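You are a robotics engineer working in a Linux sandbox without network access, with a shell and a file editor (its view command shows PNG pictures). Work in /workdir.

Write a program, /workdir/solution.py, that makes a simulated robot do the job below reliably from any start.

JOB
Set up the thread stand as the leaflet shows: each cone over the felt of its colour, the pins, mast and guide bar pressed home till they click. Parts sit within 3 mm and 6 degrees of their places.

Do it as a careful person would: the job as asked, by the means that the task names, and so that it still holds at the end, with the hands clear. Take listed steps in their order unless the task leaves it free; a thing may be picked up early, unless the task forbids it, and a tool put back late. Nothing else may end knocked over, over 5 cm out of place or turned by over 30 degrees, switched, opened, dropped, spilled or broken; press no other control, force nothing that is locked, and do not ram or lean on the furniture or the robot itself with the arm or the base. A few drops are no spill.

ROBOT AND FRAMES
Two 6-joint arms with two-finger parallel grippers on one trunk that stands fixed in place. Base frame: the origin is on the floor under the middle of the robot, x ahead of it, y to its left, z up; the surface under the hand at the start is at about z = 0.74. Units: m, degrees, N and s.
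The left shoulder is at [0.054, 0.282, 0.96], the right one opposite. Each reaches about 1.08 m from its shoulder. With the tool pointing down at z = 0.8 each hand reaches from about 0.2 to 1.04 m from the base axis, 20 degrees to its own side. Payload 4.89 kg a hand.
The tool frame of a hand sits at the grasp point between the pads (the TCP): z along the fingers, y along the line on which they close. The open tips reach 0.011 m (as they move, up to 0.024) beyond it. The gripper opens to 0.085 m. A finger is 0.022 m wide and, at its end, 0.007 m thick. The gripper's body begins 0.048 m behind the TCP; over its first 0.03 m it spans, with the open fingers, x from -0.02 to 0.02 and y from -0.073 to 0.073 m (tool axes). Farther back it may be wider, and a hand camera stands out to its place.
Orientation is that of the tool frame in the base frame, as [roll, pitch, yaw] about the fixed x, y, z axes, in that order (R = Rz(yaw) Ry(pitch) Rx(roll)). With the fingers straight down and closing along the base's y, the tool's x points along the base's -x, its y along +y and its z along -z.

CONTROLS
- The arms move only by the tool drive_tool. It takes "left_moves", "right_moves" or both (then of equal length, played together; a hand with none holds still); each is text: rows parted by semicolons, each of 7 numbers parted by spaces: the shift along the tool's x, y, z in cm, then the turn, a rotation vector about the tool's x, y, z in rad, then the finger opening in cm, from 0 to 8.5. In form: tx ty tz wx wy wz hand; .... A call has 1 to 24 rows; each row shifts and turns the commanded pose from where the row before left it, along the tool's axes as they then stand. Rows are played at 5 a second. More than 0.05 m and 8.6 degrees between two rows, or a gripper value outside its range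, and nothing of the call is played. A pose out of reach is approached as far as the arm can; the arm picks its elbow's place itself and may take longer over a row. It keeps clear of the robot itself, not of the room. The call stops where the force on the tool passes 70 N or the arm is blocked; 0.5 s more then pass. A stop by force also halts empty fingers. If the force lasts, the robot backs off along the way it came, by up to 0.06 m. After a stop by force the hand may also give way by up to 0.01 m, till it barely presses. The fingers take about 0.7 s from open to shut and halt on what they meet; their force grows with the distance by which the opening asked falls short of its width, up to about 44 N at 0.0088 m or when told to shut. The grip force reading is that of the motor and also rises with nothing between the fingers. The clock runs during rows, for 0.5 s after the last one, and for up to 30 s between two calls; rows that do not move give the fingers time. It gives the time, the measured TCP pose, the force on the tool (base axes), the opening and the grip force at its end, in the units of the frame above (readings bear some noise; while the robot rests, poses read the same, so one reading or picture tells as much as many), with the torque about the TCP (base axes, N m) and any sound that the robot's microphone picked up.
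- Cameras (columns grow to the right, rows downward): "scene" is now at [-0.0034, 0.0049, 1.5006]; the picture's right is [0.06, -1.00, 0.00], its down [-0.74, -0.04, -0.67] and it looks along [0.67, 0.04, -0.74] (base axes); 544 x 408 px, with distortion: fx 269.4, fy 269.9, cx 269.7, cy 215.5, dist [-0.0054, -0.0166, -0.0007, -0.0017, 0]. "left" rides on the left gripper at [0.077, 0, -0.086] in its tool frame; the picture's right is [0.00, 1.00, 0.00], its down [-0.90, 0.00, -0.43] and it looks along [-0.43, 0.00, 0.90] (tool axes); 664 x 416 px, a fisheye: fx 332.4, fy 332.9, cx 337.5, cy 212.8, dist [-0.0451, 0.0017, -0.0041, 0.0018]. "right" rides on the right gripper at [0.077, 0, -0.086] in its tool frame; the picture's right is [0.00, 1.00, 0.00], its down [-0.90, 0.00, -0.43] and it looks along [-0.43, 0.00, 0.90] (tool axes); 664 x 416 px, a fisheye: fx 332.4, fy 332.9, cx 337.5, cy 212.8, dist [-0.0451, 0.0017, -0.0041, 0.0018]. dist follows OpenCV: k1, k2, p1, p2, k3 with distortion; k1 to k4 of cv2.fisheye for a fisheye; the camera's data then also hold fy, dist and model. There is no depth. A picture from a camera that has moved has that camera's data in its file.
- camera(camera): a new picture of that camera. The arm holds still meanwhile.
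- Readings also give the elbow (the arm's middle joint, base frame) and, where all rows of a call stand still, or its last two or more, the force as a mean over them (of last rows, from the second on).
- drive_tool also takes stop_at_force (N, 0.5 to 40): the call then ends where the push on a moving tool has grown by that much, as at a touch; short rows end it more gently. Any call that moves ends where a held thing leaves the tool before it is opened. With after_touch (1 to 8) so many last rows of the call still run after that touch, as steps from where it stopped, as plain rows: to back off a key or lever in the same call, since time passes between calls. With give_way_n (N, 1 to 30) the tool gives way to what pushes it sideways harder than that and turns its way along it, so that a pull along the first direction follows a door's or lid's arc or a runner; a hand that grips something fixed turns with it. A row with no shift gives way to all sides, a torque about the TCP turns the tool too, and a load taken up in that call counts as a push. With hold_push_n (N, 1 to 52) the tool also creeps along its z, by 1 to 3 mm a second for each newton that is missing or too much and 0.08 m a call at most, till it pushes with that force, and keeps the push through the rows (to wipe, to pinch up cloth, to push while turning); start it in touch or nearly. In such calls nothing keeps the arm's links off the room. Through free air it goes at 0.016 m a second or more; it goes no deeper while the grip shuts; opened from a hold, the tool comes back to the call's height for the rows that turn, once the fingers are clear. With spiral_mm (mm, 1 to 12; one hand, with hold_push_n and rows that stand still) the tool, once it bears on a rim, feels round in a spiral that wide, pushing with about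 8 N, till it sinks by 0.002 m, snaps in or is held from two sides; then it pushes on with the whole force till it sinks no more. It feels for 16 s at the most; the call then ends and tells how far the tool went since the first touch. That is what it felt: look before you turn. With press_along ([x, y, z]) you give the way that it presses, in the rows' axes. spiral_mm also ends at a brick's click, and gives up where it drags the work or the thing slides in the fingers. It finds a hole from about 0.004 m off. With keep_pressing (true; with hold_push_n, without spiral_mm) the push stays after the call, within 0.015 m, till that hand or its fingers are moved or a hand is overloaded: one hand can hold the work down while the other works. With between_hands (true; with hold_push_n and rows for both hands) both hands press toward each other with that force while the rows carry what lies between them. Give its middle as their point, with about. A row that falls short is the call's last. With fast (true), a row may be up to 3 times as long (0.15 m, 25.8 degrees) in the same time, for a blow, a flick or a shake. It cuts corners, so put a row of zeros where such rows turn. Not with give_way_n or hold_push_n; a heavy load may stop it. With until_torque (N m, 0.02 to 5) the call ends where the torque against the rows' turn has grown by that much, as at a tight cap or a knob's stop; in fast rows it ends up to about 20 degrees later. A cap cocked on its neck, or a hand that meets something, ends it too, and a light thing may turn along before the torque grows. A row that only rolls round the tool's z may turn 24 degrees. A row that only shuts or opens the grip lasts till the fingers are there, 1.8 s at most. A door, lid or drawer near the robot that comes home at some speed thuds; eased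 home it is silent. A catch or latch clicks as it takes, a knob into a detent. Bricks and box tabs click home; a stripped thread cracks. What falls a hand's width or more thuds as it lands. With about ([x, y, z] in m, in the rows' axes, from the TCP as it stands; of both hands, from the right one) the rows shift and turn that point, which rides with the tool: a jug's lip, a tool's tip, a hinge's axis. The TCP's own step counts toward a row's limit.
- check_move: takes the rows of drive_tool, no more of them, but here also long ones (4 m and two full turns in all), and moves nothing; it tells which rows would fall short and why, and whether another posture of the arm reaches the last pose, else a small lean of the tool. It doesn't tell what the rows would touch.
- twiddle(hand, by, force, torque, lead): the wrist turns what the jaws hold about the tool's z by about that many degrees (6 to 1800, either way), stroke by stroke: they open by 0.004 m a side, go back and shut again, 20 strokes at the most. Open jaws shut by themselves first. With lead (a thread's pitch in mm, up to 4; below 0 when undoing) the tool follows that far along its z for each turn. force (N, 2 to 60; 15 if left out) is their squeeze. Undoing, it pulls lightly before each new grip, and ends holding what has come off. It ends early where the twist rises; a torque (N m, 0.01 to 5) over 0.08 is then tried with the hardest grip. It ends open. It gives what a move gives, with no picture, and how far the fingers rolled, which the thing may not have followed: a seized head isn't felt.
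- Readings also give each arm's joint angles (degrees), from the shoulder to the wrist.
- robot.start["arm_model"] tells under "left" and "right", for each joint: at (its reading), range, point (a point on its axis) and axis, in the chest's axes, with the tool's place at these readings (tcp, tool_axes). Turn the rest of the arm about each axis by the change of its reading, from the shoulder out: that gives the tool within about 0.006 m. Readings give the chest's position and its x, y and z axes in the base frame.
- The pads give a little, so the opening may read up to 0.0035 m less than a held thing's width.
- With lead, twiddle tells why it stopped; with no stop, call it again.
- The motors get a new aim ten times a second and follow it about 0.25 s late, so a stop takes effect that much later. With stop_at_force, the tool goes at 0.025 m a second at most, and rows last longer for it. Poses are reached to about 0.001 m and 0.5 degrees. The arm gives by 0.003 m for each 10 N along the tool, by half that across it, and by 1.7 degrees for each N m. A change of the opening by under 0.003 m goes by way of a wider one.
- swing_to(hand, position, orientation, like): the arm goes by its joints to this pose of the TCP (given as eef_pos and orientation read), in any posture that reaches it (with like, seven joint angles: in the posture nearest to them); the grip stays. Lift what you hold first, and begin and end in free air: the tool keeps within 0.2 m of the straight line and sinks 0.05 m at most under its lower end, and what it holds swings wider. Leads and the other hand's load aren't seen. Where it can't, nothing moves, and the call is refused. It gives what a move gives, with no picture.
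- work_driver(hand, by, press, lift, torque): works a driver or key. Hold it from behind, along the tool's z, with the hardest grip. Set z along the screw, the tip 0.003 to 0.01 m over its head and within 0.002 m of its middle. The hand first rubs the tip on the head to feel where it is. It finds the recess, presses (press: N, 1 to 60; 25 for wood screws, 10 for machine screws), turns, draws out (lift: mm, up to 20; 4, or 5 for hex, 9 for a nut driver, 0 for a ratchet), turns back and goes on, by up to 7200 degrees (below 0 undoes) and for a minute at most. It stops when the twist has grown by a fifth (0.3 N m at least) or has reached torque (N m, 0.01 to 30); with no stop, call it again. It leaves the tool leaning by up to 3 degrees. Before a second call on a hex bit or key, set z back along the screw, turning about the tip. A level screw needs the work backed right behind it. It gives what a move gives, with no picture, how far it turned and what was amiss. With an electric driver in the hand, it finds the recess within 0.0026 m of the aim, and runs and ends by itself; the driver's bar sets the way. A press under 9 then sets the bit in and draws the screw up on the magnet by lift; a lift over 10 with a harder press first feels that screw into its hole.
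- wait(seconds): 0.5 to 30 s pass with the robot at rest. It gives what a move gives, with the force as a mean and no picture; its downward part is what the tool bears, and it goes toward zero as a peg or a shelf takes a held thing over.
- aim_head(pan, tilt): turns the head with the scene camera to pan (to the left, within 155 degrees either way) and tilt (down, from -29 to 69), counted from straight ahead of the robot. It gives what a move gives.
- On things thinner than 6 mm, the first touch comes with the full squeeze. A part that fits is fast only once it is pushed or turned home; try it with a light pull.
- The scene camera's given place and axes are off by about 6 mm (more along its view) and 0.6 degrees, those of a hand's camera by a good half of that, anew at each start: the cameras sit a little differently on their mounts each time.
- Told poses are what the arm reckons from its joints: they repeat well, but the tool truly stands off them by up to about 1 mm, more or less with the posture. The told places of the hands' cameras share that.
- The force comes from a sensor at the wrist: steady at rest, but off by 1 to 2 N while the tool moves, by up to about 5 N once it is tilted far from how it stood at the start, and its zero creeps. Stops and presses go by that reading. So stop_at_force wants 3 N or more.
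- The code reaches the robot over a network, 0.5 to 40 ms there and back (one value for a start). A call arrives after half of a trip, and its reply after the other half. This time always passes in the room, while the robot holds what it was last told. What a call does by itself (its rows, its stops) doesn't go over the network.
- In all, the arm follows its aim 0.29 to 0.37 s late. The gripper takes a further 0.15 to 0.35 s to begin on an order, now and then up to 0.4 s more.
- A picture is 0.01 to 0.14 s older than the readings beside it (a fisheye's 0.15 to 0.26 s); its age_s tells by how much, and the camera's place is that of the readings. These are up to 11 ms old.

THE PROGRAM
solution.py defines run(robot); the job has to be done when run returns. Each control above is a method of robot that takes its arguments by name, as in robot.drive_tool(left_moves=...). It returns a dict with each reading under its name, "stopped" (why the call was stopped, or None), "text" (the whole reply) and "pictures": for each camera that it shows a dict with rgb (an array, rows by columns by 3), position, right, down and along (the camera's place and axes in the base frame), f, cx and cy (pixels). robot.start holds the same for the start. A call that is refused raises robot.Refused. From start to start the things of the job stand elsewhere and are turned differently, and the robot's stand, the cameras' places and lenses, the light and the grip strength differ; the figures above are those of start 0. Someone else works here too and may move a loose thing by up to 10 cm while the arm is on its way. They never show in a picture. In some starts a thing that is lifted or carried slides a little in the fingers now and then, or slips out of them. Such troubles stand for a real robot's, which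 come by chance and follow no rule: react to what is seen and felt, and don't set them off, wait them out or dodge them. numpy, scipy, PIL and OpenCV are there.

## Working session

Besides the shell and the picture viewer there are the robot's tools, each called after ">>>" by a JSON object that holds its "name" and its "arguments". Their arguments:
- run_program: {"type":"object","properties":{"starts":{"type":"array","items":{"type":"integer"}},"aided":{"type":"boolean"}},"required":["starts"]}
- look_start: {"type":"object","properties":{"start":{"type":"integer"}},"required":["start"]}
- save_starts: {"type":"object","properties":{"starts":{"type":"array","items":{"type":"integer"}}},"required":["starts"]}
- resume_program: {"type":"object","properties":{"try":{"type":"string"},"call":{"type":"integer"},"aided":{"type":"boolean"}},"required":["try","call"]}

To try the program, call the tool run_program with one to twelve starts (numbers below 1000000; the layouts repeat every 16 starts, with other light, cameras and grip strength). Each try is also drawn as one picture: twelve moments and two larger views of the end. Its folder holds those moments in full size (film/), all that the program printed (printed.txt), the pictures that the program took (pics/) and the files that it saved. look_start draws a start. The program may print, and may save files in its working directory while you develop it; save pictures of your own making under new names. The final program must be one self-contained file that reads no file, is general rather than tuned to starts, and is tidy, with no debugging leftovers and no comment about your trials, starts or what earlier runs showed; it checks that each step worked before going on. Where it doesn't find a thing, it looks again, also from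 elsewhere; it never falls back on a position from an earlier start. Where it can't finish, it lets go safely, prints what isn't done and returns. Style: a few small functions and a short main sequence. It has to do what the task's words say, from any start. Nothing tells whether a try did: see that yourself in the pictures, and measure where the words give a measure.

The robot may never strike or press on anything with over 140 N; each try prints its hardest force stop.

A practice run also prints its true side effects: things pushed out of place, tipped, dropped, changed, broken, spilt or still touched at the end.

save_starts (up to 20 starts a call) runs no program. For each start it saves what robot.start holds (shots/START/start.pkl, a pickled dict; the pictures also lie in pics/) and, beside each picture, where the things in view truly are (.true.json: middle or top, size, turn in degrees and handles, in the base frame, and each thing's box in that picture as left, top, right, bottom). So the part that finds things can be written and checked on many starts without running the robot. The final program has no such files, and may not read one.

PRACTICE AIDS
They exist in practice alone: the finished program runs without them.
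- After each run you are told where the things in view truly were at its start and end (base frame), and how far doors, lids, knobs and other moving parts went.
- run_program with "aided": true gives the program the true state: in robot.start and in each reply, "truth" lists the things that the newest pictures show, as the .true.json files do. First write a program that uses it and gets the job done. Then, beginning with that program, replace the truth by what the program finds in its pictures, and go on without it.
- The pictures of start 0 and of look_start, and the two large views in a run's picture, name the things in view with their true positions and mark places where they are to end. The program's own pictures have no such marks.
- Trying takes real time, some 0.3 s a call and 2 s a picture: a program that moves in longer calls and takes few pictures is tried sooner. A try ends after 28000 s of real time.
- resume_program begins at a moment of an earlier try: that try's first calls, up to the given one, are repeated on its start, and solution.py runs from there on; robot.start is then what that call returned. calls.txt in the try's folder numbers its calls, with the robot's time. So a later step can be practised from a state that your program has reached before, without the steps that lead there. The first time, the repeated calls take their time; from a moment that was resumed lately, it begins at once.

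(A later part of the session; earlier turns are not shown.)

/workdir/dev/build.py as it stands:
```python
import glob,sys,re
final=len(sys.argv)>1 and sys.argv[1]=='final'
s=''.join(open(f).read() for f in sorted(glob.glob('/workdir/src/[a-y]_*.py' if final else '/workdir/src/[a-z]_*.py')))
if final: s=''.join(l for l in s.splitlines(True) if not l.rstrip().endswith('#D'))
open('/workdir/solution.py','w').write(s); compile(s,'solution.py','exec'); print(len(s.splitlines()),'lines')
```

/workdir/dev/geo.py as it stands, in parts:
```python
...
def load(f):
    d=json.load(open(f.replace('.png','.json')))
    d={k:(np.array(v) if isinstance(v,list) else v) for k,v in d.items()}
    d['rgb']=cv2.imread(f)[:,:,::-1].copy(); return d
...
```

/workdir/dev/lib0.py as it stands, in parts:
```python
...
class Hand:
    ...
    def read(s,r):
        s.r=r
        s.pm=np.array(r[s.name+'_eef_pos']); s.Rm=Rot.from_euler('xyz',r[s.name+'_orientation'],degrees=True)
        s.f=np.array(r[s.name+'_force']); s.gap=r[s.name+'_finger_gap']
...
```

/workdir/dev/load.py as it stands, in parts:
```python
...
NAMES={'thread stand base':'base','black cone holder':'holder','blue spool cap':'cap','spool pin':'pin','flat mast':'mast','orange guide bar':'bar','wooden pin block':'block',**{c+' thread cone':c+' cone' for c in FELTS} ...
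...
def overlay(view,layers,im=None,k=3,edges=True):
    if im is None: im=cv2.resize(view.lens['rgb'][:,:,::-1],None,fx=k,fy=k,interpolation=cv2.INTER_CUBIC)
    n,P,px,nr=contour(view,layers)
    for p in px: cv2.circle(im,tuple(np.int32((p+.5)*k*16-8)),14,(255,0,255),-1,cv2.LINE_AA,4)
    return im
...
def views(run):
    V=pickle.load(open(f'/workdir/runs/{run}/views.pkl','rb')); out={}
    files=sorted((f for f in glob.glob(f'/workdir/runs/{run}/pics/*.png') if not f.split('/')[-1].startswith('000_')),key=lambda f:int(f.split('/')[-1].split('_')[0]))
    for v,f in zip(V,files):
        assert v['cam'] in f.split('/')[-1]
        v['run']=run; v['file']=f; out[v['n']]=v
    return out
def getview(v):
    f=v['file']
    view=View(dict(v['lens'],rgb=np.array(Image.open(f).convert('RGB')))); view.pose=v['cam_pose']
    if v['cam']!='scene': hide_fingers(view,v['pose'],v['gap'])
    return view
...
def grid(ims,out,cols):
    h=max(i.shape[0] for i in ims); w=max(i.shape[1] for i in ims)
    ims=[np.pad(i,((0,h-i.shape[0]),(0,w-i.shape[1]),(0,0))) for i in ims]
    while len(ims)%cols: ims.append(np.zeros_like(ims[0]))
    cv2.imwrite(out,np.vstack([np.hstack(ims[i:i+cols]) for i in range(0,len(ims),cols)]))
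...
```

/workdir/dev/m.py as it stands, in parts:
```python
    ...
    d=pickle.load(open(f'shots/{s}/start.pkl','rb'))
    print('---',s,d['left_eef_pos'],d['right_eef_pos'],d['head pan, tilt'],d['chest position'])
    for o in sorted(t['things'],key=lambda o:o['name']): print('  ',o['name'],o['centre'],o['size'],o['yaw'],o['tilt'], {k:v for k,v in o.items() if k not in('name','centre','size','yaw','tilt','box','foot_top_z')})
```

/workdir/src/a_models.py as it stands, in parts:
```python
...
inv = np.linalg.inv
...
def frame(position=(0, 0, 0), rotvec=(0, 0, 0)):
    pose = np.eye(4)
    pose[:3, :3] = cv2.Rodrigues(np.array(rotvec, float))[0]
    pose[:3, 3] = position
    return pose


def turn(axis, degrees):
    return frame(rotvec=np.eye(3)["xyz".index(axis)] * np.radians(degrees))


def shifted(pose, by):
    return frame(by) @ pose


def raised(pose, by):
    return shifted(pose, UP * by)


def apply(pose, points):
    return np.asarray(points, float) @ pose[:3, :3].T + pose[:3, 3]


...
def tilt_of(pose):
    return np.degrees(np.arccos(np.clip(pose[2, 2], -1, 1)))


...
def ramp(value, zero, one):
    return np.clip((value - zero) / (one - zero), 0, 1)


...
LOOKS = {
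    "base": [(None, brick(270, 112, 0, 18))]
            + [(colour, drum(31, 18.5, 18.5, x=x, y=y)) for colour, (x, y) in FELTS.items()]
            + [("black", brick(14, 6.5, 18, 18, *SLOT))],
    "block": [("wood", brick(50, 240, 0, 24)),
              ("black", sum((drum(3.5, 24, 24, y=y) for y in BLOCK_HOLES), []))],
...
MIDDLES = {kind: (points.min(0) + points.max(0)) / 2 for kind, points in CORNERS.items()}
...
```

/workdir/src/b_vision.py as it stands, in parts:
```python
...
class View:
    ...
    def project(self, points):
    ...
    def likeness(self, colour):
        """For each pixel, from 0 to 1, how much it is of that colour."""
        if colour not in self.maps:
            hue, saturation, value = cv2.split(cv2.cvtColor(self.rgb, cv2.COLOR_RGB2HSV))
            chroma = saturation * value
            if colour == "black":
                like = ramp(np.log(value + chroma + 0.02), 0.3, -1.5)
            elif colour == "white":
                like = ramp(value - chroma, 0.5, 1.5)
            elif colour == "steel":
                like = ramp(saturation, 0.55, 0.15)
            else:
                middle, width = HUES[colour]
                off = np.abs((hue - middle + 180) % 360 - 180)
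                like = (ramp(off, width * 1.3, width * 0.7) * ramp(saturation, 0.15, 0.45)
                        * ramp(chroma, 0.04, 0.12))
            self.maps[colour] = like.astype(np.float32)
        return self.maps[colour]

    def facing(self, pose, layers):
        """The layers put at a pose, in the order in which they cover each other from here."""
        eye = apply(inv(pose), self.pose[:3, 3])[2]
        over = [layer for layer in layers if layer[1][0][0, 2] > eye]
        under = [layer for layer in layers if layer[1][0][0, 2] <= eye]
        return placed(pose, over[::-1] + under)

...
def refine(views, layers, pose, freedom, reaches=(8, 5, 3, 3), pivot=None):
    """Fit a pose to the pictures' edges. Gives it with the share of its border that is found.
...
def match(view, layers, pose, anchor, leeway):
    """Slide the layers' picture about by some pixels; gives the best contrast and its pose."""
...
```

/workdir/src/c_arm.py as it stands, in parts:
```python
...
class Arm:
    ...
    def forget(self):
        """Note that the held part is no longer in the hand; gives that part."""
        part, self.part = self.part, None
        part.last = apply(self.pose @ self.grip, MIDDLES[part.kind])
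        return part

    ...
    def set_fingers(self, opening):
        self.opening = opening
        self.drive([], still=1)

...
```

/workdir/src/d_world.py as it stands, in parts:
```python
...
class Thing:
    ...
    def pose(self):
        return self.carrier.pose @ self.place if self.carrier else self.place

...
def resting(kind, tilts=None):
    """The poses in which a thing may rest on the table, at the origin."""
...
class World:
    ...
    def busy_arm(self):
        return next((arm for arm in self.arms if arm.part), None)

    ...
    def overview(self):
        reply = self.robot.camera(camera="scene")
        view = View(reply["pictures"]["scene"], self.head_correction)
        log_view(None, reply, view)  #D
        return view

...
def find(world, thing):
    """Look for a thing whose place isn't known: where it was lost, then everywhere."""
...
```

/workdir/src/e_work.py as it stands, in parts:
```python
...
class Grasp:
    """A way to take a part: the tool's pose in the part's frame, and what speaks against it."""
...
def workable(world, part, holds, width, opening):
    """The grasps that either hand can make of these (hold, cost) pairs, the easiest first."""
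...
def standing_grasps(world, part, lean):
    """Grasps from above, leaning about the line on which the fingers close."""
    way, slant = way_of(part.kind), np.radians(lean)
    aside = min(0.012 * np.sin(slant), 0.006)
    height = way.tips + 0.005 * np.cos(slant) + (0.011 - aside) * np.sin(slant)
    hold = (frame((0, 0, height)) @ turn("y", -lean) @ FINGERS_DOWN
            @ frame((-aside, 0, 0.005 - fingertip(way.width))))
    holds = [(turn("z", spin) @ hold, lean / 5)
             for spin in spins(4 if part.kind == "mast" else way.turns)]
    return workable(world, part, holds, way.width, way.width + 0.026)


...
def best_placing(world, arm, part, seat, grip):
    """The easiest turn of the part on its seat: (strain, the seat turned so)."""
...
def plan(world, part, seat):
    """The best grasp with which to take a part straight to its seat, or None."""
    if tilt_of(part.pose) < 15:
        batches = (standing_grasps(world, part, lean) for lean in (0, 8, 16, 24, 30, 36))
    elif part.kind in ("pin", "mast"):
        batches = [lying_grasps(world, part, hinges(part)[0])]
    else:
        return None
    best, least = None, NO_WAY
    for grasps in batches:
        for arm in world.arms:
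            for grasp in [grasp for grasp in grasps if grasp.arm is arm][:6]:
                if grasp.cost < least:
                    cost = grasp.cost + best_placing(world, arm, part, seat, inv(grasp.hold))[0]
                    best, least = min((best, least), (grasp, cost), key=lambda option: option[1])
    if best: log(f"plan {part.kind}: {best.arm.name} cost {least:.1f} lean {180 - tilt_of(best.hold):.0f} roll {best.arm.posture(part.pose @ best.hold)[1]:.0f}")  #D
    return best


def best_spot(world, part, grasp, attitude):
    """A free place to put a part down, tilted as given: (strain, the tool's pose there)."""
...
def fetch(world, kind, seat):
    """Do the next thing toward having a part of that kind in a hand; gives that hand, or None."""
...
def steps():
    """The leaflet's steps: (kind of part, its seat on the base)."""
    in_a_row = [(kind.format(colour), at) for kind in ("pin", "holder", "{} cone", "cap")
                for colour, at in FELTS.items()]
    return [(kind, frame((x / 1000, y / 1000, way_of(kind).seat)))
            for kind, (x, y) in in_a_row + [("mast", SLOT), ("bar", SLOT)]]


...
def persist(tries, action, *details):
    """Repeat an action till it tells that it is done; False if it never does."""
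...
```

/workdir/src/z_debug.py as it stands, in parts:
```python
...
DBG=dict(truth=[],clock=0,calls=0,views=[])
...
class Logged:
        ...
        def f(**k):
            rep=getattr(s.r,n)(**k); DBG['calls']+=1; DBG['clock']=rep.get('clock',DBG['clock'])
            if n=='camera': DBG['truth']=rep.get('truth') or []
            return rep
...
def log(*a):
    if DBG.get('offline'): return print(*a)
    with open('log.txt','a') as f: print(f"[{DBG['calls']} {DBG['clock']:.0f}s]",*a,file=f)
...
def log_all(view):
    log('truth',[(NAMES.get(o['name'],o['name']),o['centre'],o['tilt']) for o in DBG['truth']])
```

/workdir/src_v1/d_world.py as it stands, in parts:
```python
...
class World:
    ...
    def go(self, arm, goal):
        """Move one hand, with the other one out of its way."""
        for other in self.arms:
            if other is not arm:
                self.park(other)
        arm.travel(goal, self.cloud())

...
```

```bash
cd /workdir && python3 - <<'EOF'
p='/workdir/src/e_work.py'; s=open(p).read()
s=s.replace('''    return workable(world, part, holds, way.width, way.width + 0.026)
''','''    grasps = workable(world, part, holds, way.width, way.width + 0.026)
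    easiest = {grasp.arm: grasp for grasp in reversed(grasps)}
    return grasps if way.turns == 2 else list(easiest.values())
''')
a=s.index('''    for grasps in batches:'''); b=s.index('''    if best: log(f"plan''')
s=s[:a]+'''    for grasps in batches:
        for grasp in grasps:
            if grasp.cost < least:
                cost = grasp.cost + best_placing(world, grasp.arm, part, seat, inv(grasp.hold))[0]
                best, least = min((best, least), (grasp, cost), key=lambda option: option[1])
        if least < 3:
            break
'''+s[b:]
open(p,'w').write(s)
EOF
cat > dev/t.py <<'EOF'
exec(open('/workdir/dev/load.py').read())
ims=[]
for run,kind in (('005_start1','mast'),('005_start2','pin'),('005_start2','bar')):
    V=views(run); k=0
    for n,v in V.items():
        if v['cam']=='scene': continue
        for o in v['truth']:
            if NAMES.get(o['name'])==kind and o['tilt']>60:
                view=getview(v); c=view.project(o['centre']); d=np.linalg.norm(view.pose[:3,3]-o['centre'])
                if 90<c[0]<570 and 70<c[1]<330 and d<0.33 and not view.hidden[int(c[1]),int(c[0])]:
                    print(run,kind,n,o['tilt'],o['centre'],round(d,2)); k+=1
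                    if k<=4:
                        im=cv2.warpAffine(view.lens['rgb'][:,:,::-1],np.float32([[1.5,0,200-1.5*c[0]],[0,1.5,200-1.5*c[1]]]),(400,400),flags=cv2.INTER_CUBIC); ims.append(im)
grid(ims,'/workdir/o.png',4)
EOF
python3 dev/t.py | head -40
```

```text
005_start1 mast 409 91 [0.588, 0.217, 0.746] 0.32
005_start1 mast 419 91 [0.588, 0.217, 0.746] 0.21
005_start2 pin 127 107 [0.479, -0.046, 0.758] 0.19
005_start2 pin 136 107 [0.479, -0.046, 0.758] 0.21
005_start2 pin 199 107 [0.479, -0.046, 0.758] 0.28
005_start2 pin 210 95 [0.526, -0.1, 0.748] 0.31
005_start2 pin 222 95 [0.526, -0.1, 0.748] 0.31
005_start2 pin 228 95 [0.526, -0.1, 0.748] 0.3
005_start2 pin 285 95 [0.526, -0.1, 0.748] 0.2
005_start2 bar 450 90 [0.931, 0.174, 0.749] 0.16
005_start2 bar 459 90 [0.879, 0.213, 0.749] 0.18
005_start2 bar 465 90 [0.879, 0.213, 0.749] 0.16
```

View /workdir/o.png

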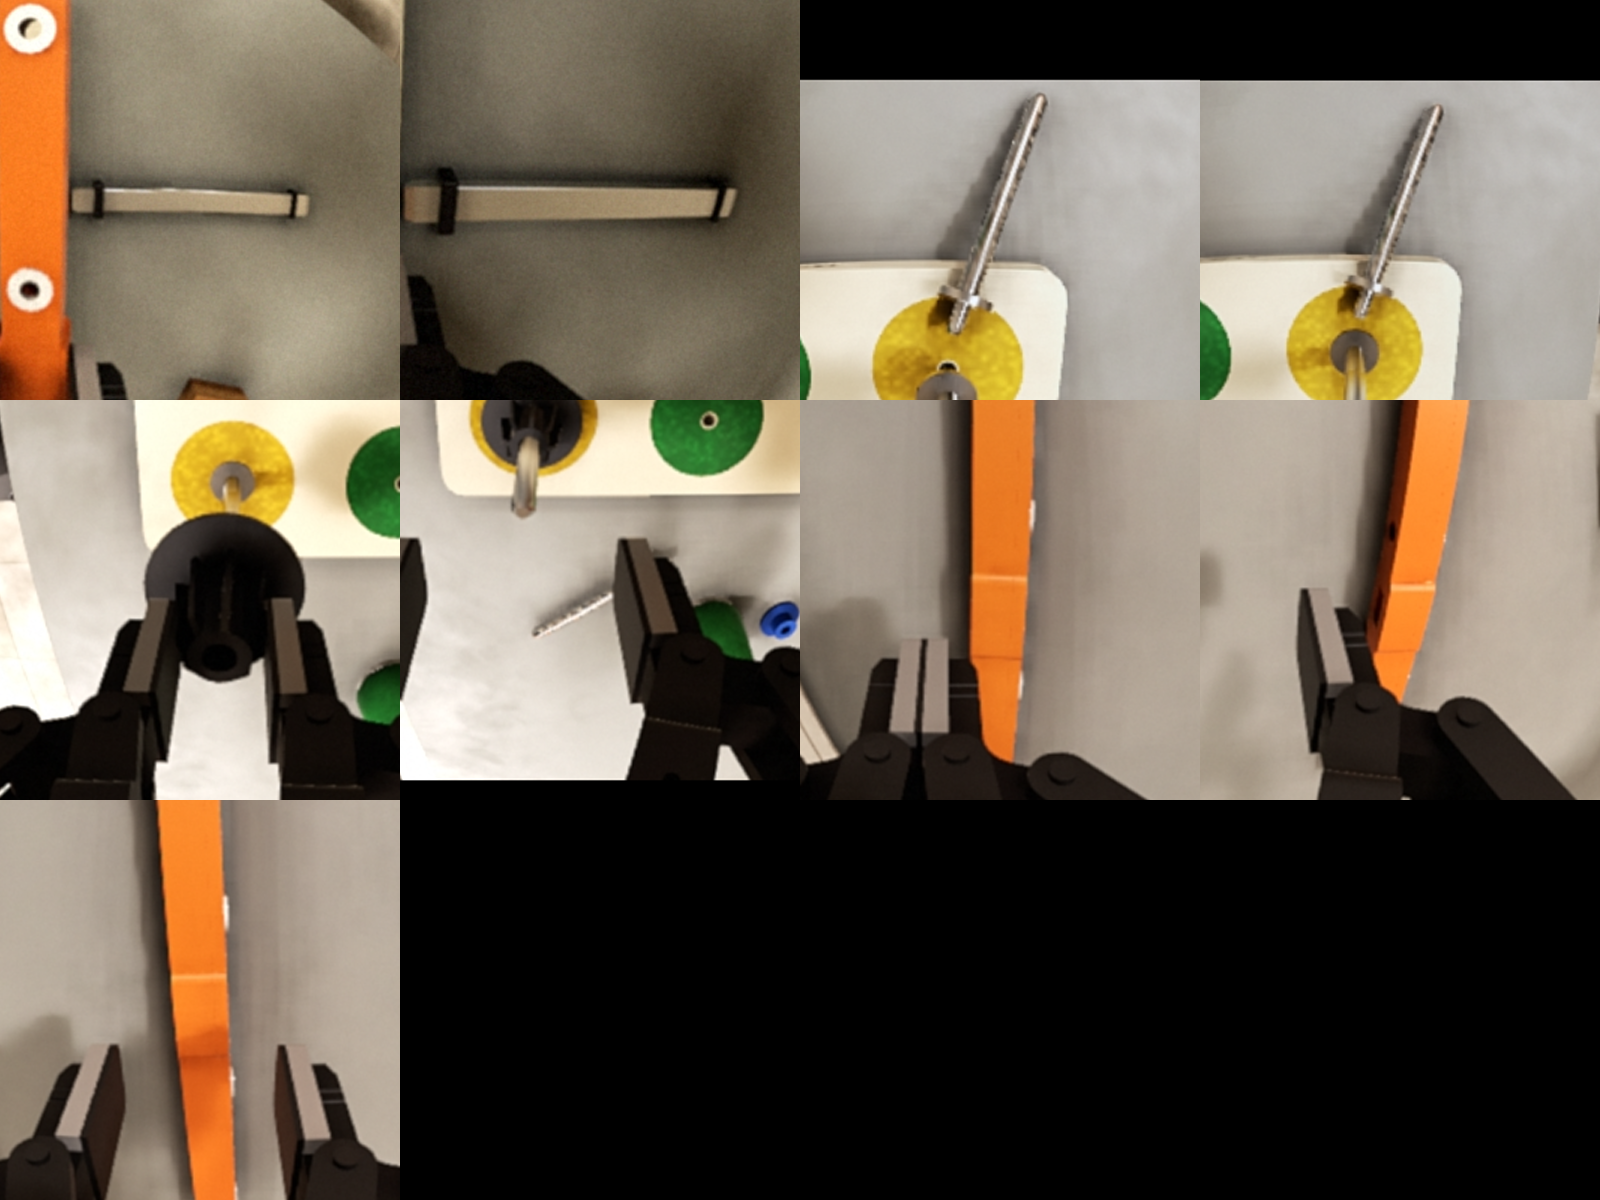

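```bash
cd /workdir && python3 - <<'EOF'
p='/workdir/src/b_vision.py'; s=open(p).read()
s=s.replace('''                like = ramp(saturation, 0.55, 0.15)
''','''                like = ramp(saturation, 0.55, 0.15)
            elif colour == "shiny":
                level = np.uint8(np.clip(128 + 60 * np.log(value + 0.02), 0, 255))
                glint = cv2.GaussianBlur(level - np.float32(cv2.medianBlur(level, 41)), (0, 0), 0.7)
                like = ramp(np.maximum(glint, -0.25 * glint), 2, 14) * ramp(saturation, 0.6, 0.3)
''')
s=s.replace('''        eye = apply(inv(pose), self.pose[:3, 3])[2]
''','''        if tilt_of(pose) > 45:
            layers = [("shiny" if colour in (None, "steel") else colour, shape)
                      for colour, shape in layers]
        eye = apply(inv(pose), self.pose[:3, 3])[2]
''')
open(p,'w').write(s)
EOF
cat > dev/t.py <<'EOF'
exec(open('/workdir/dev/load.py').read())
ims=[]
for run,kind,ns in (('005_start1','mast',(409,419)),('005_start2','pin',(127,136,285,222)),('005_start2','bar',(459,465))):
    V=views(run)
    for n in ns:
        v=V[n]; view=getview(v); o=[o for o in v['truth'] if NAMES.get(o['name'])==kind and o['tilt']>60][0]
        c=view.project(o['centre']); t=time.time()
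        G=[]
        for rest in resting(kind):
            pose=shifted(rest,(np.array(o['centre'])+[0.01,0.01,0]-apply(rest,MIDDLES[kind]))*[1,1,0])
            G.append(match(view,LOOKS[kind],pose,MIDDLES[kind],50))
        G.sort(key=lambda g:-g[0]); fits=[]
        for sc,pose in G[:4]:
            pose,share=refine([view],LOOKS[kind],pose,(5,5,1,2,2,8),(8,5,3,3),frame(apply(pose,MIDDLES[kind]))); fits.append((pose,share,match(view,LOOKS[kind],pose,MIDDLES[kind],1)[0]))
        print(kind,n,o['centre'],round(time.time()-t,1),[(f'{tilt_of(p):.0f} {np.degrees(np.arctan2(p[1,2],p[0,2])):.0f} {s:.2f} {k:.2f}',((apply(p,MIDDLES[kind])-o['centre'])*1000).round()) for p,s,k in fits])
        pose=max(fits,key=lambda f:f[1]+f[2])[0]
        im=overlay(view,view.facing(pose,LOOKS[kind]),k=1); M=np.float32([[1.3,0,200-1.3*c[0]],[0,1.3,150-1.3*c[1]]])
        if kind!='bar': ims+=[cv2.warpAffine(im,M,(400,300)),cv2.warpAffine(cv2.cvtColor(np.uint8(view.likeness('shiny')*255),cv2.COLOR_GRAY2BGR),M,(400,300))]
grid(ims,'/workdir/o.png',4)
EOF
python3 dev/t.py | head -40
```

```text
mast 409 [0.588, 0.217, 0.746] 2.3 [('92 114 0.65 0.46', array([2., 1., 1.])), ('89 -66 0.62 0.45', array([2., 0., 1.])), ('92 114 0.59 0.47', array([1., 1., 1.])), ('89 -66 0.62 0.45', array([2., 0., 1.]))]
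mast 419 [0.588, 0.217, 0.746] 3.1 [('88 -67 0.63 0.40', array([-3., -1.,  2.])), ('87 -67 0.63 0.40', array([-3.,  0.,  1.])), ('92 113 0.62 0.41', array([-3., -1.,  2.])), ('92 113 0.61 0.41', array([-3., -1.,  2.]))]
pin 127 [0.479, -0.046, 0.758] 0.8 [('94 70 0.52 0.24', array([ -6., -20., -10.])), ('94 76 0.27 0.24', array([ -3.,  -3., -10.])), ('94 -111 0.35 0.22', array([ -7., -21., -10.])), ('94 -105 0.25 0.22', array([ -1.,   7., -10.]))]
pin 136 [0.479, -0.046, 0.758] 1.0 [('0 -7 0.21 0.23', array([ 8., 38., 35.])), ('94 70 0.47 0.24', array([ -8., -23., -10.])), ('94 -111 0.35 0.24', array([ -8., -24., -10.])), ('94 -120 0.40 0.22', array([  6.,  -1., -10.]))]
pin 285 [0.526, -0.1, 0.748] 1.0 [('94 -142 0.45 0.33', array([-8., -7.,  0.])), ('93 -146 0.56 0.32', array([ 4., -1.,  1.])), ('94 41 0.52 0.33', array([-13., -11.,   0.])), ('96 40 0.34 0.31', array([2., 1., 0.]))]
pin 222 [0.526, -0.1, 0.748] 0.5 [('94 -145 0.39 0.32', array([1., 5., 0.])), ('95 -105 0.14 0.24', array([36., 45.,  0.])), ('94 -149 0.34 0.29', array([-2.,  2.,  0.])), ('94 -67 0.36 0.26', array([70., -1.,  0.]))]
bar 459 [0.879, 0.213, 0.749] 6.3 [('92 164 0.89 0.78', array([1., 2., 0.])), ('175 -58 0.84 0.78', array([1., 2., 0.])), ('175 -58 0.84 0.78', array([1., 2., 0.])), ('92 164 0.88 0.78', array([1., 2., 1.]))]
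bar 465 [0.879, 0.213, 0.749] 6.9 [('91 -16 0.71 0.68', array([11., 40.,  1.])), ('172 178 0.54 0.68', array([13., 44., -0.])), ('172 178 0.54 0.68', array([13., 44., -0.])), ('90 163 0.65 0.61', array([11., 38.,  1.]))]
```

View /workdir/o.png

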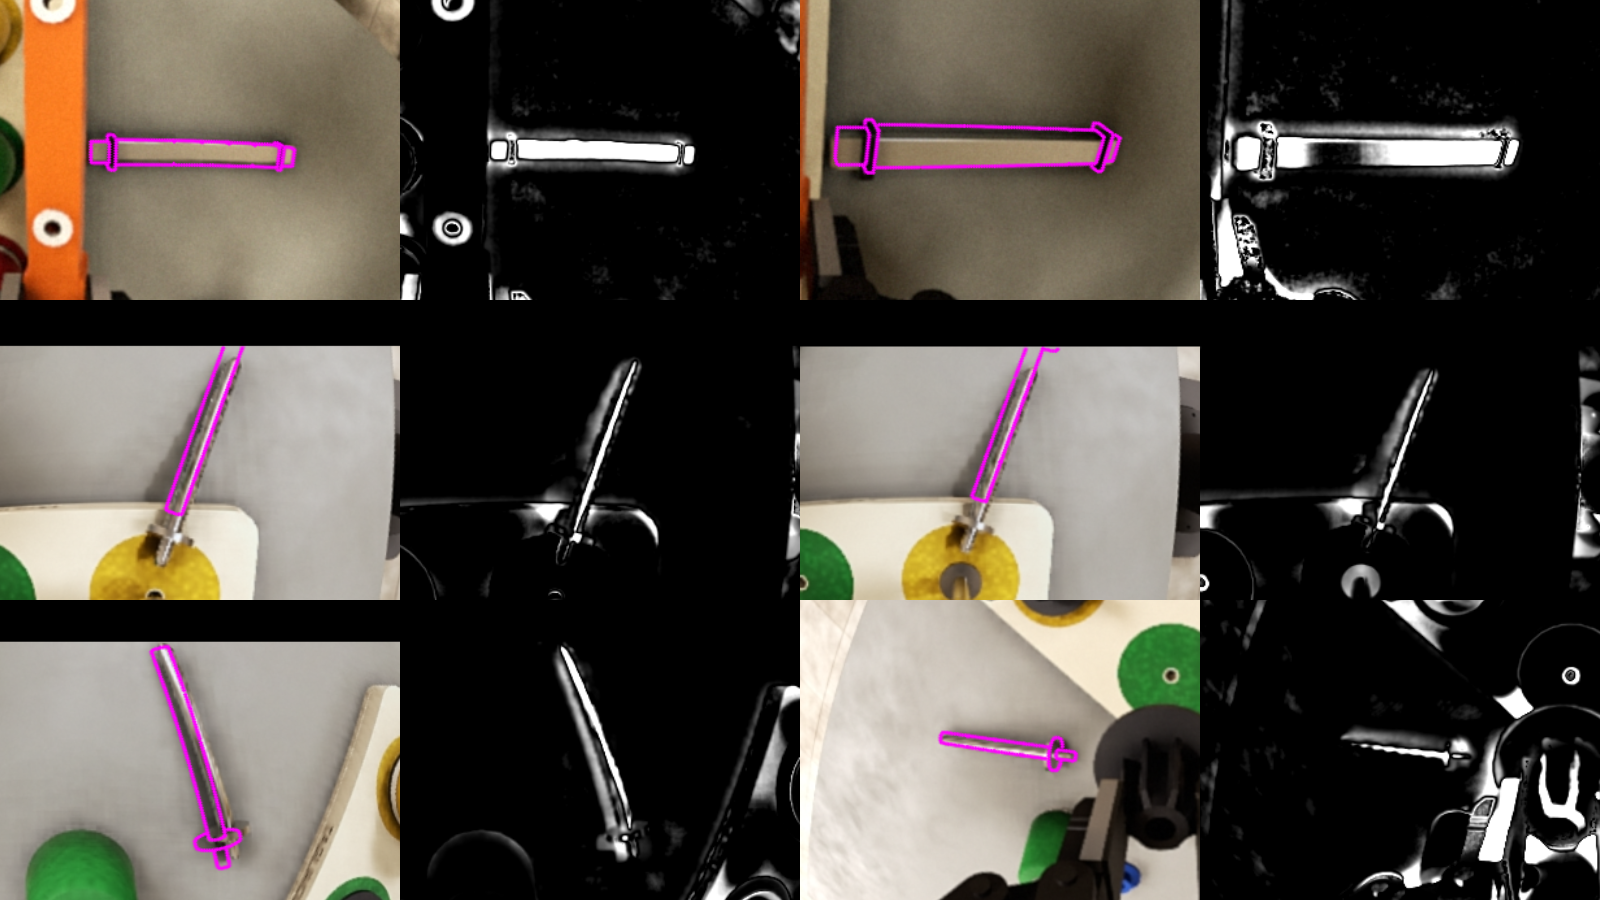

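```bash
cd /workdir && python3 - <<'EOF'
import pickle
K={s:round(pickle.load(open(f'/workdir/shots/{s}/start.pkl','rb'))['left_eef_pos'][0]+pickle.load(open(f'/workdir/shots/{s}/start.pkl','rb'))['right_eef_pos'][1],3) for s in range(16)}
print(K)
open('/workdir/src/z_exp.py','w').write('KEYS='+repr(K)+'''
PLANS={8:['bar','holder','red cone','cap','pin'],9:['cap','green cone','holder','bar','mast'],10:['holder','yellow cone','bar','cap','pin'],
       11:['yellow cone','cap','bar','holder','mast'],12:['pin','holder','cap','red cone','bar'],13:['mast','bar','green cone','cap','holder']}
def drop_test(world):
    rng=np.random.default_rng(DBG['start']+DBG.get('seed',0))
    for kind in PLANS[DBG['start']]:
        seat=next(s for k,s in steps() if k==kind); log('=====',kind)
        def hold(): return world.busy_arm() or fetch(world,kind,seat)
        if not persist(4,hold): continue
        arm=world.busy_arm(); part=arm.part
        try:
            g=Grasp(arm,inv(arm.grip),arm.gap,0.085)
            tool=best_spot(world,part,g,turn('x',rng.uniform(25,45))@turn('z',0 if kind=='bar' else 90))[1]
            world.go(arm,raised(tool,0.15)); arm.set_fingers(0.085); arm.forget(); world.robot.wait(seconds=1.5)
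        except Trouble as t: log('exp',t); continue
        def again():
            if not part.known: find(world,part)
            if tilt_of(part.pose)<15 and kind not in('pin','mast'): return True
            return fetch(world,kind,seat)
        ok=persist(2 if kind in('pin','mast') else 6,again); log('RESULT',kind,ok)
        if world.busy_arm(): log('fit',persist(2,fit,world,kind,seat)); persist(1,finish,world)
        if not part.known: part.home=True
    persist(2,finish,world); log_all(world.overview())
_run=run
def run(robot):
    k=robot.start['left_eef_pos'][0]+robot.start['right_eef_pos'][1]
    st=min(KEYS,key=lambda s:abs(KEYS[s]-k)); DBG['start']=st
    if abs(KEYS[st]-k)<0.001 and st in PLANS: DBG['experiment']=drop_test
    _run(robot)
''')
EOF
python3 dev/build.py
```

```text
{0: 0.31, 1: 0.325, 2: 0.288, 3: 0.356, 4: 0.034, 5: 0.393, 6: 0.494, 7: 0.286, 8: 0.247, 9: 0.226, 10: 0.284, 11: 0.225, 12: 0.245, 13: 0.128, 14: 0.415, 15: 0.536}
1418 lines
```

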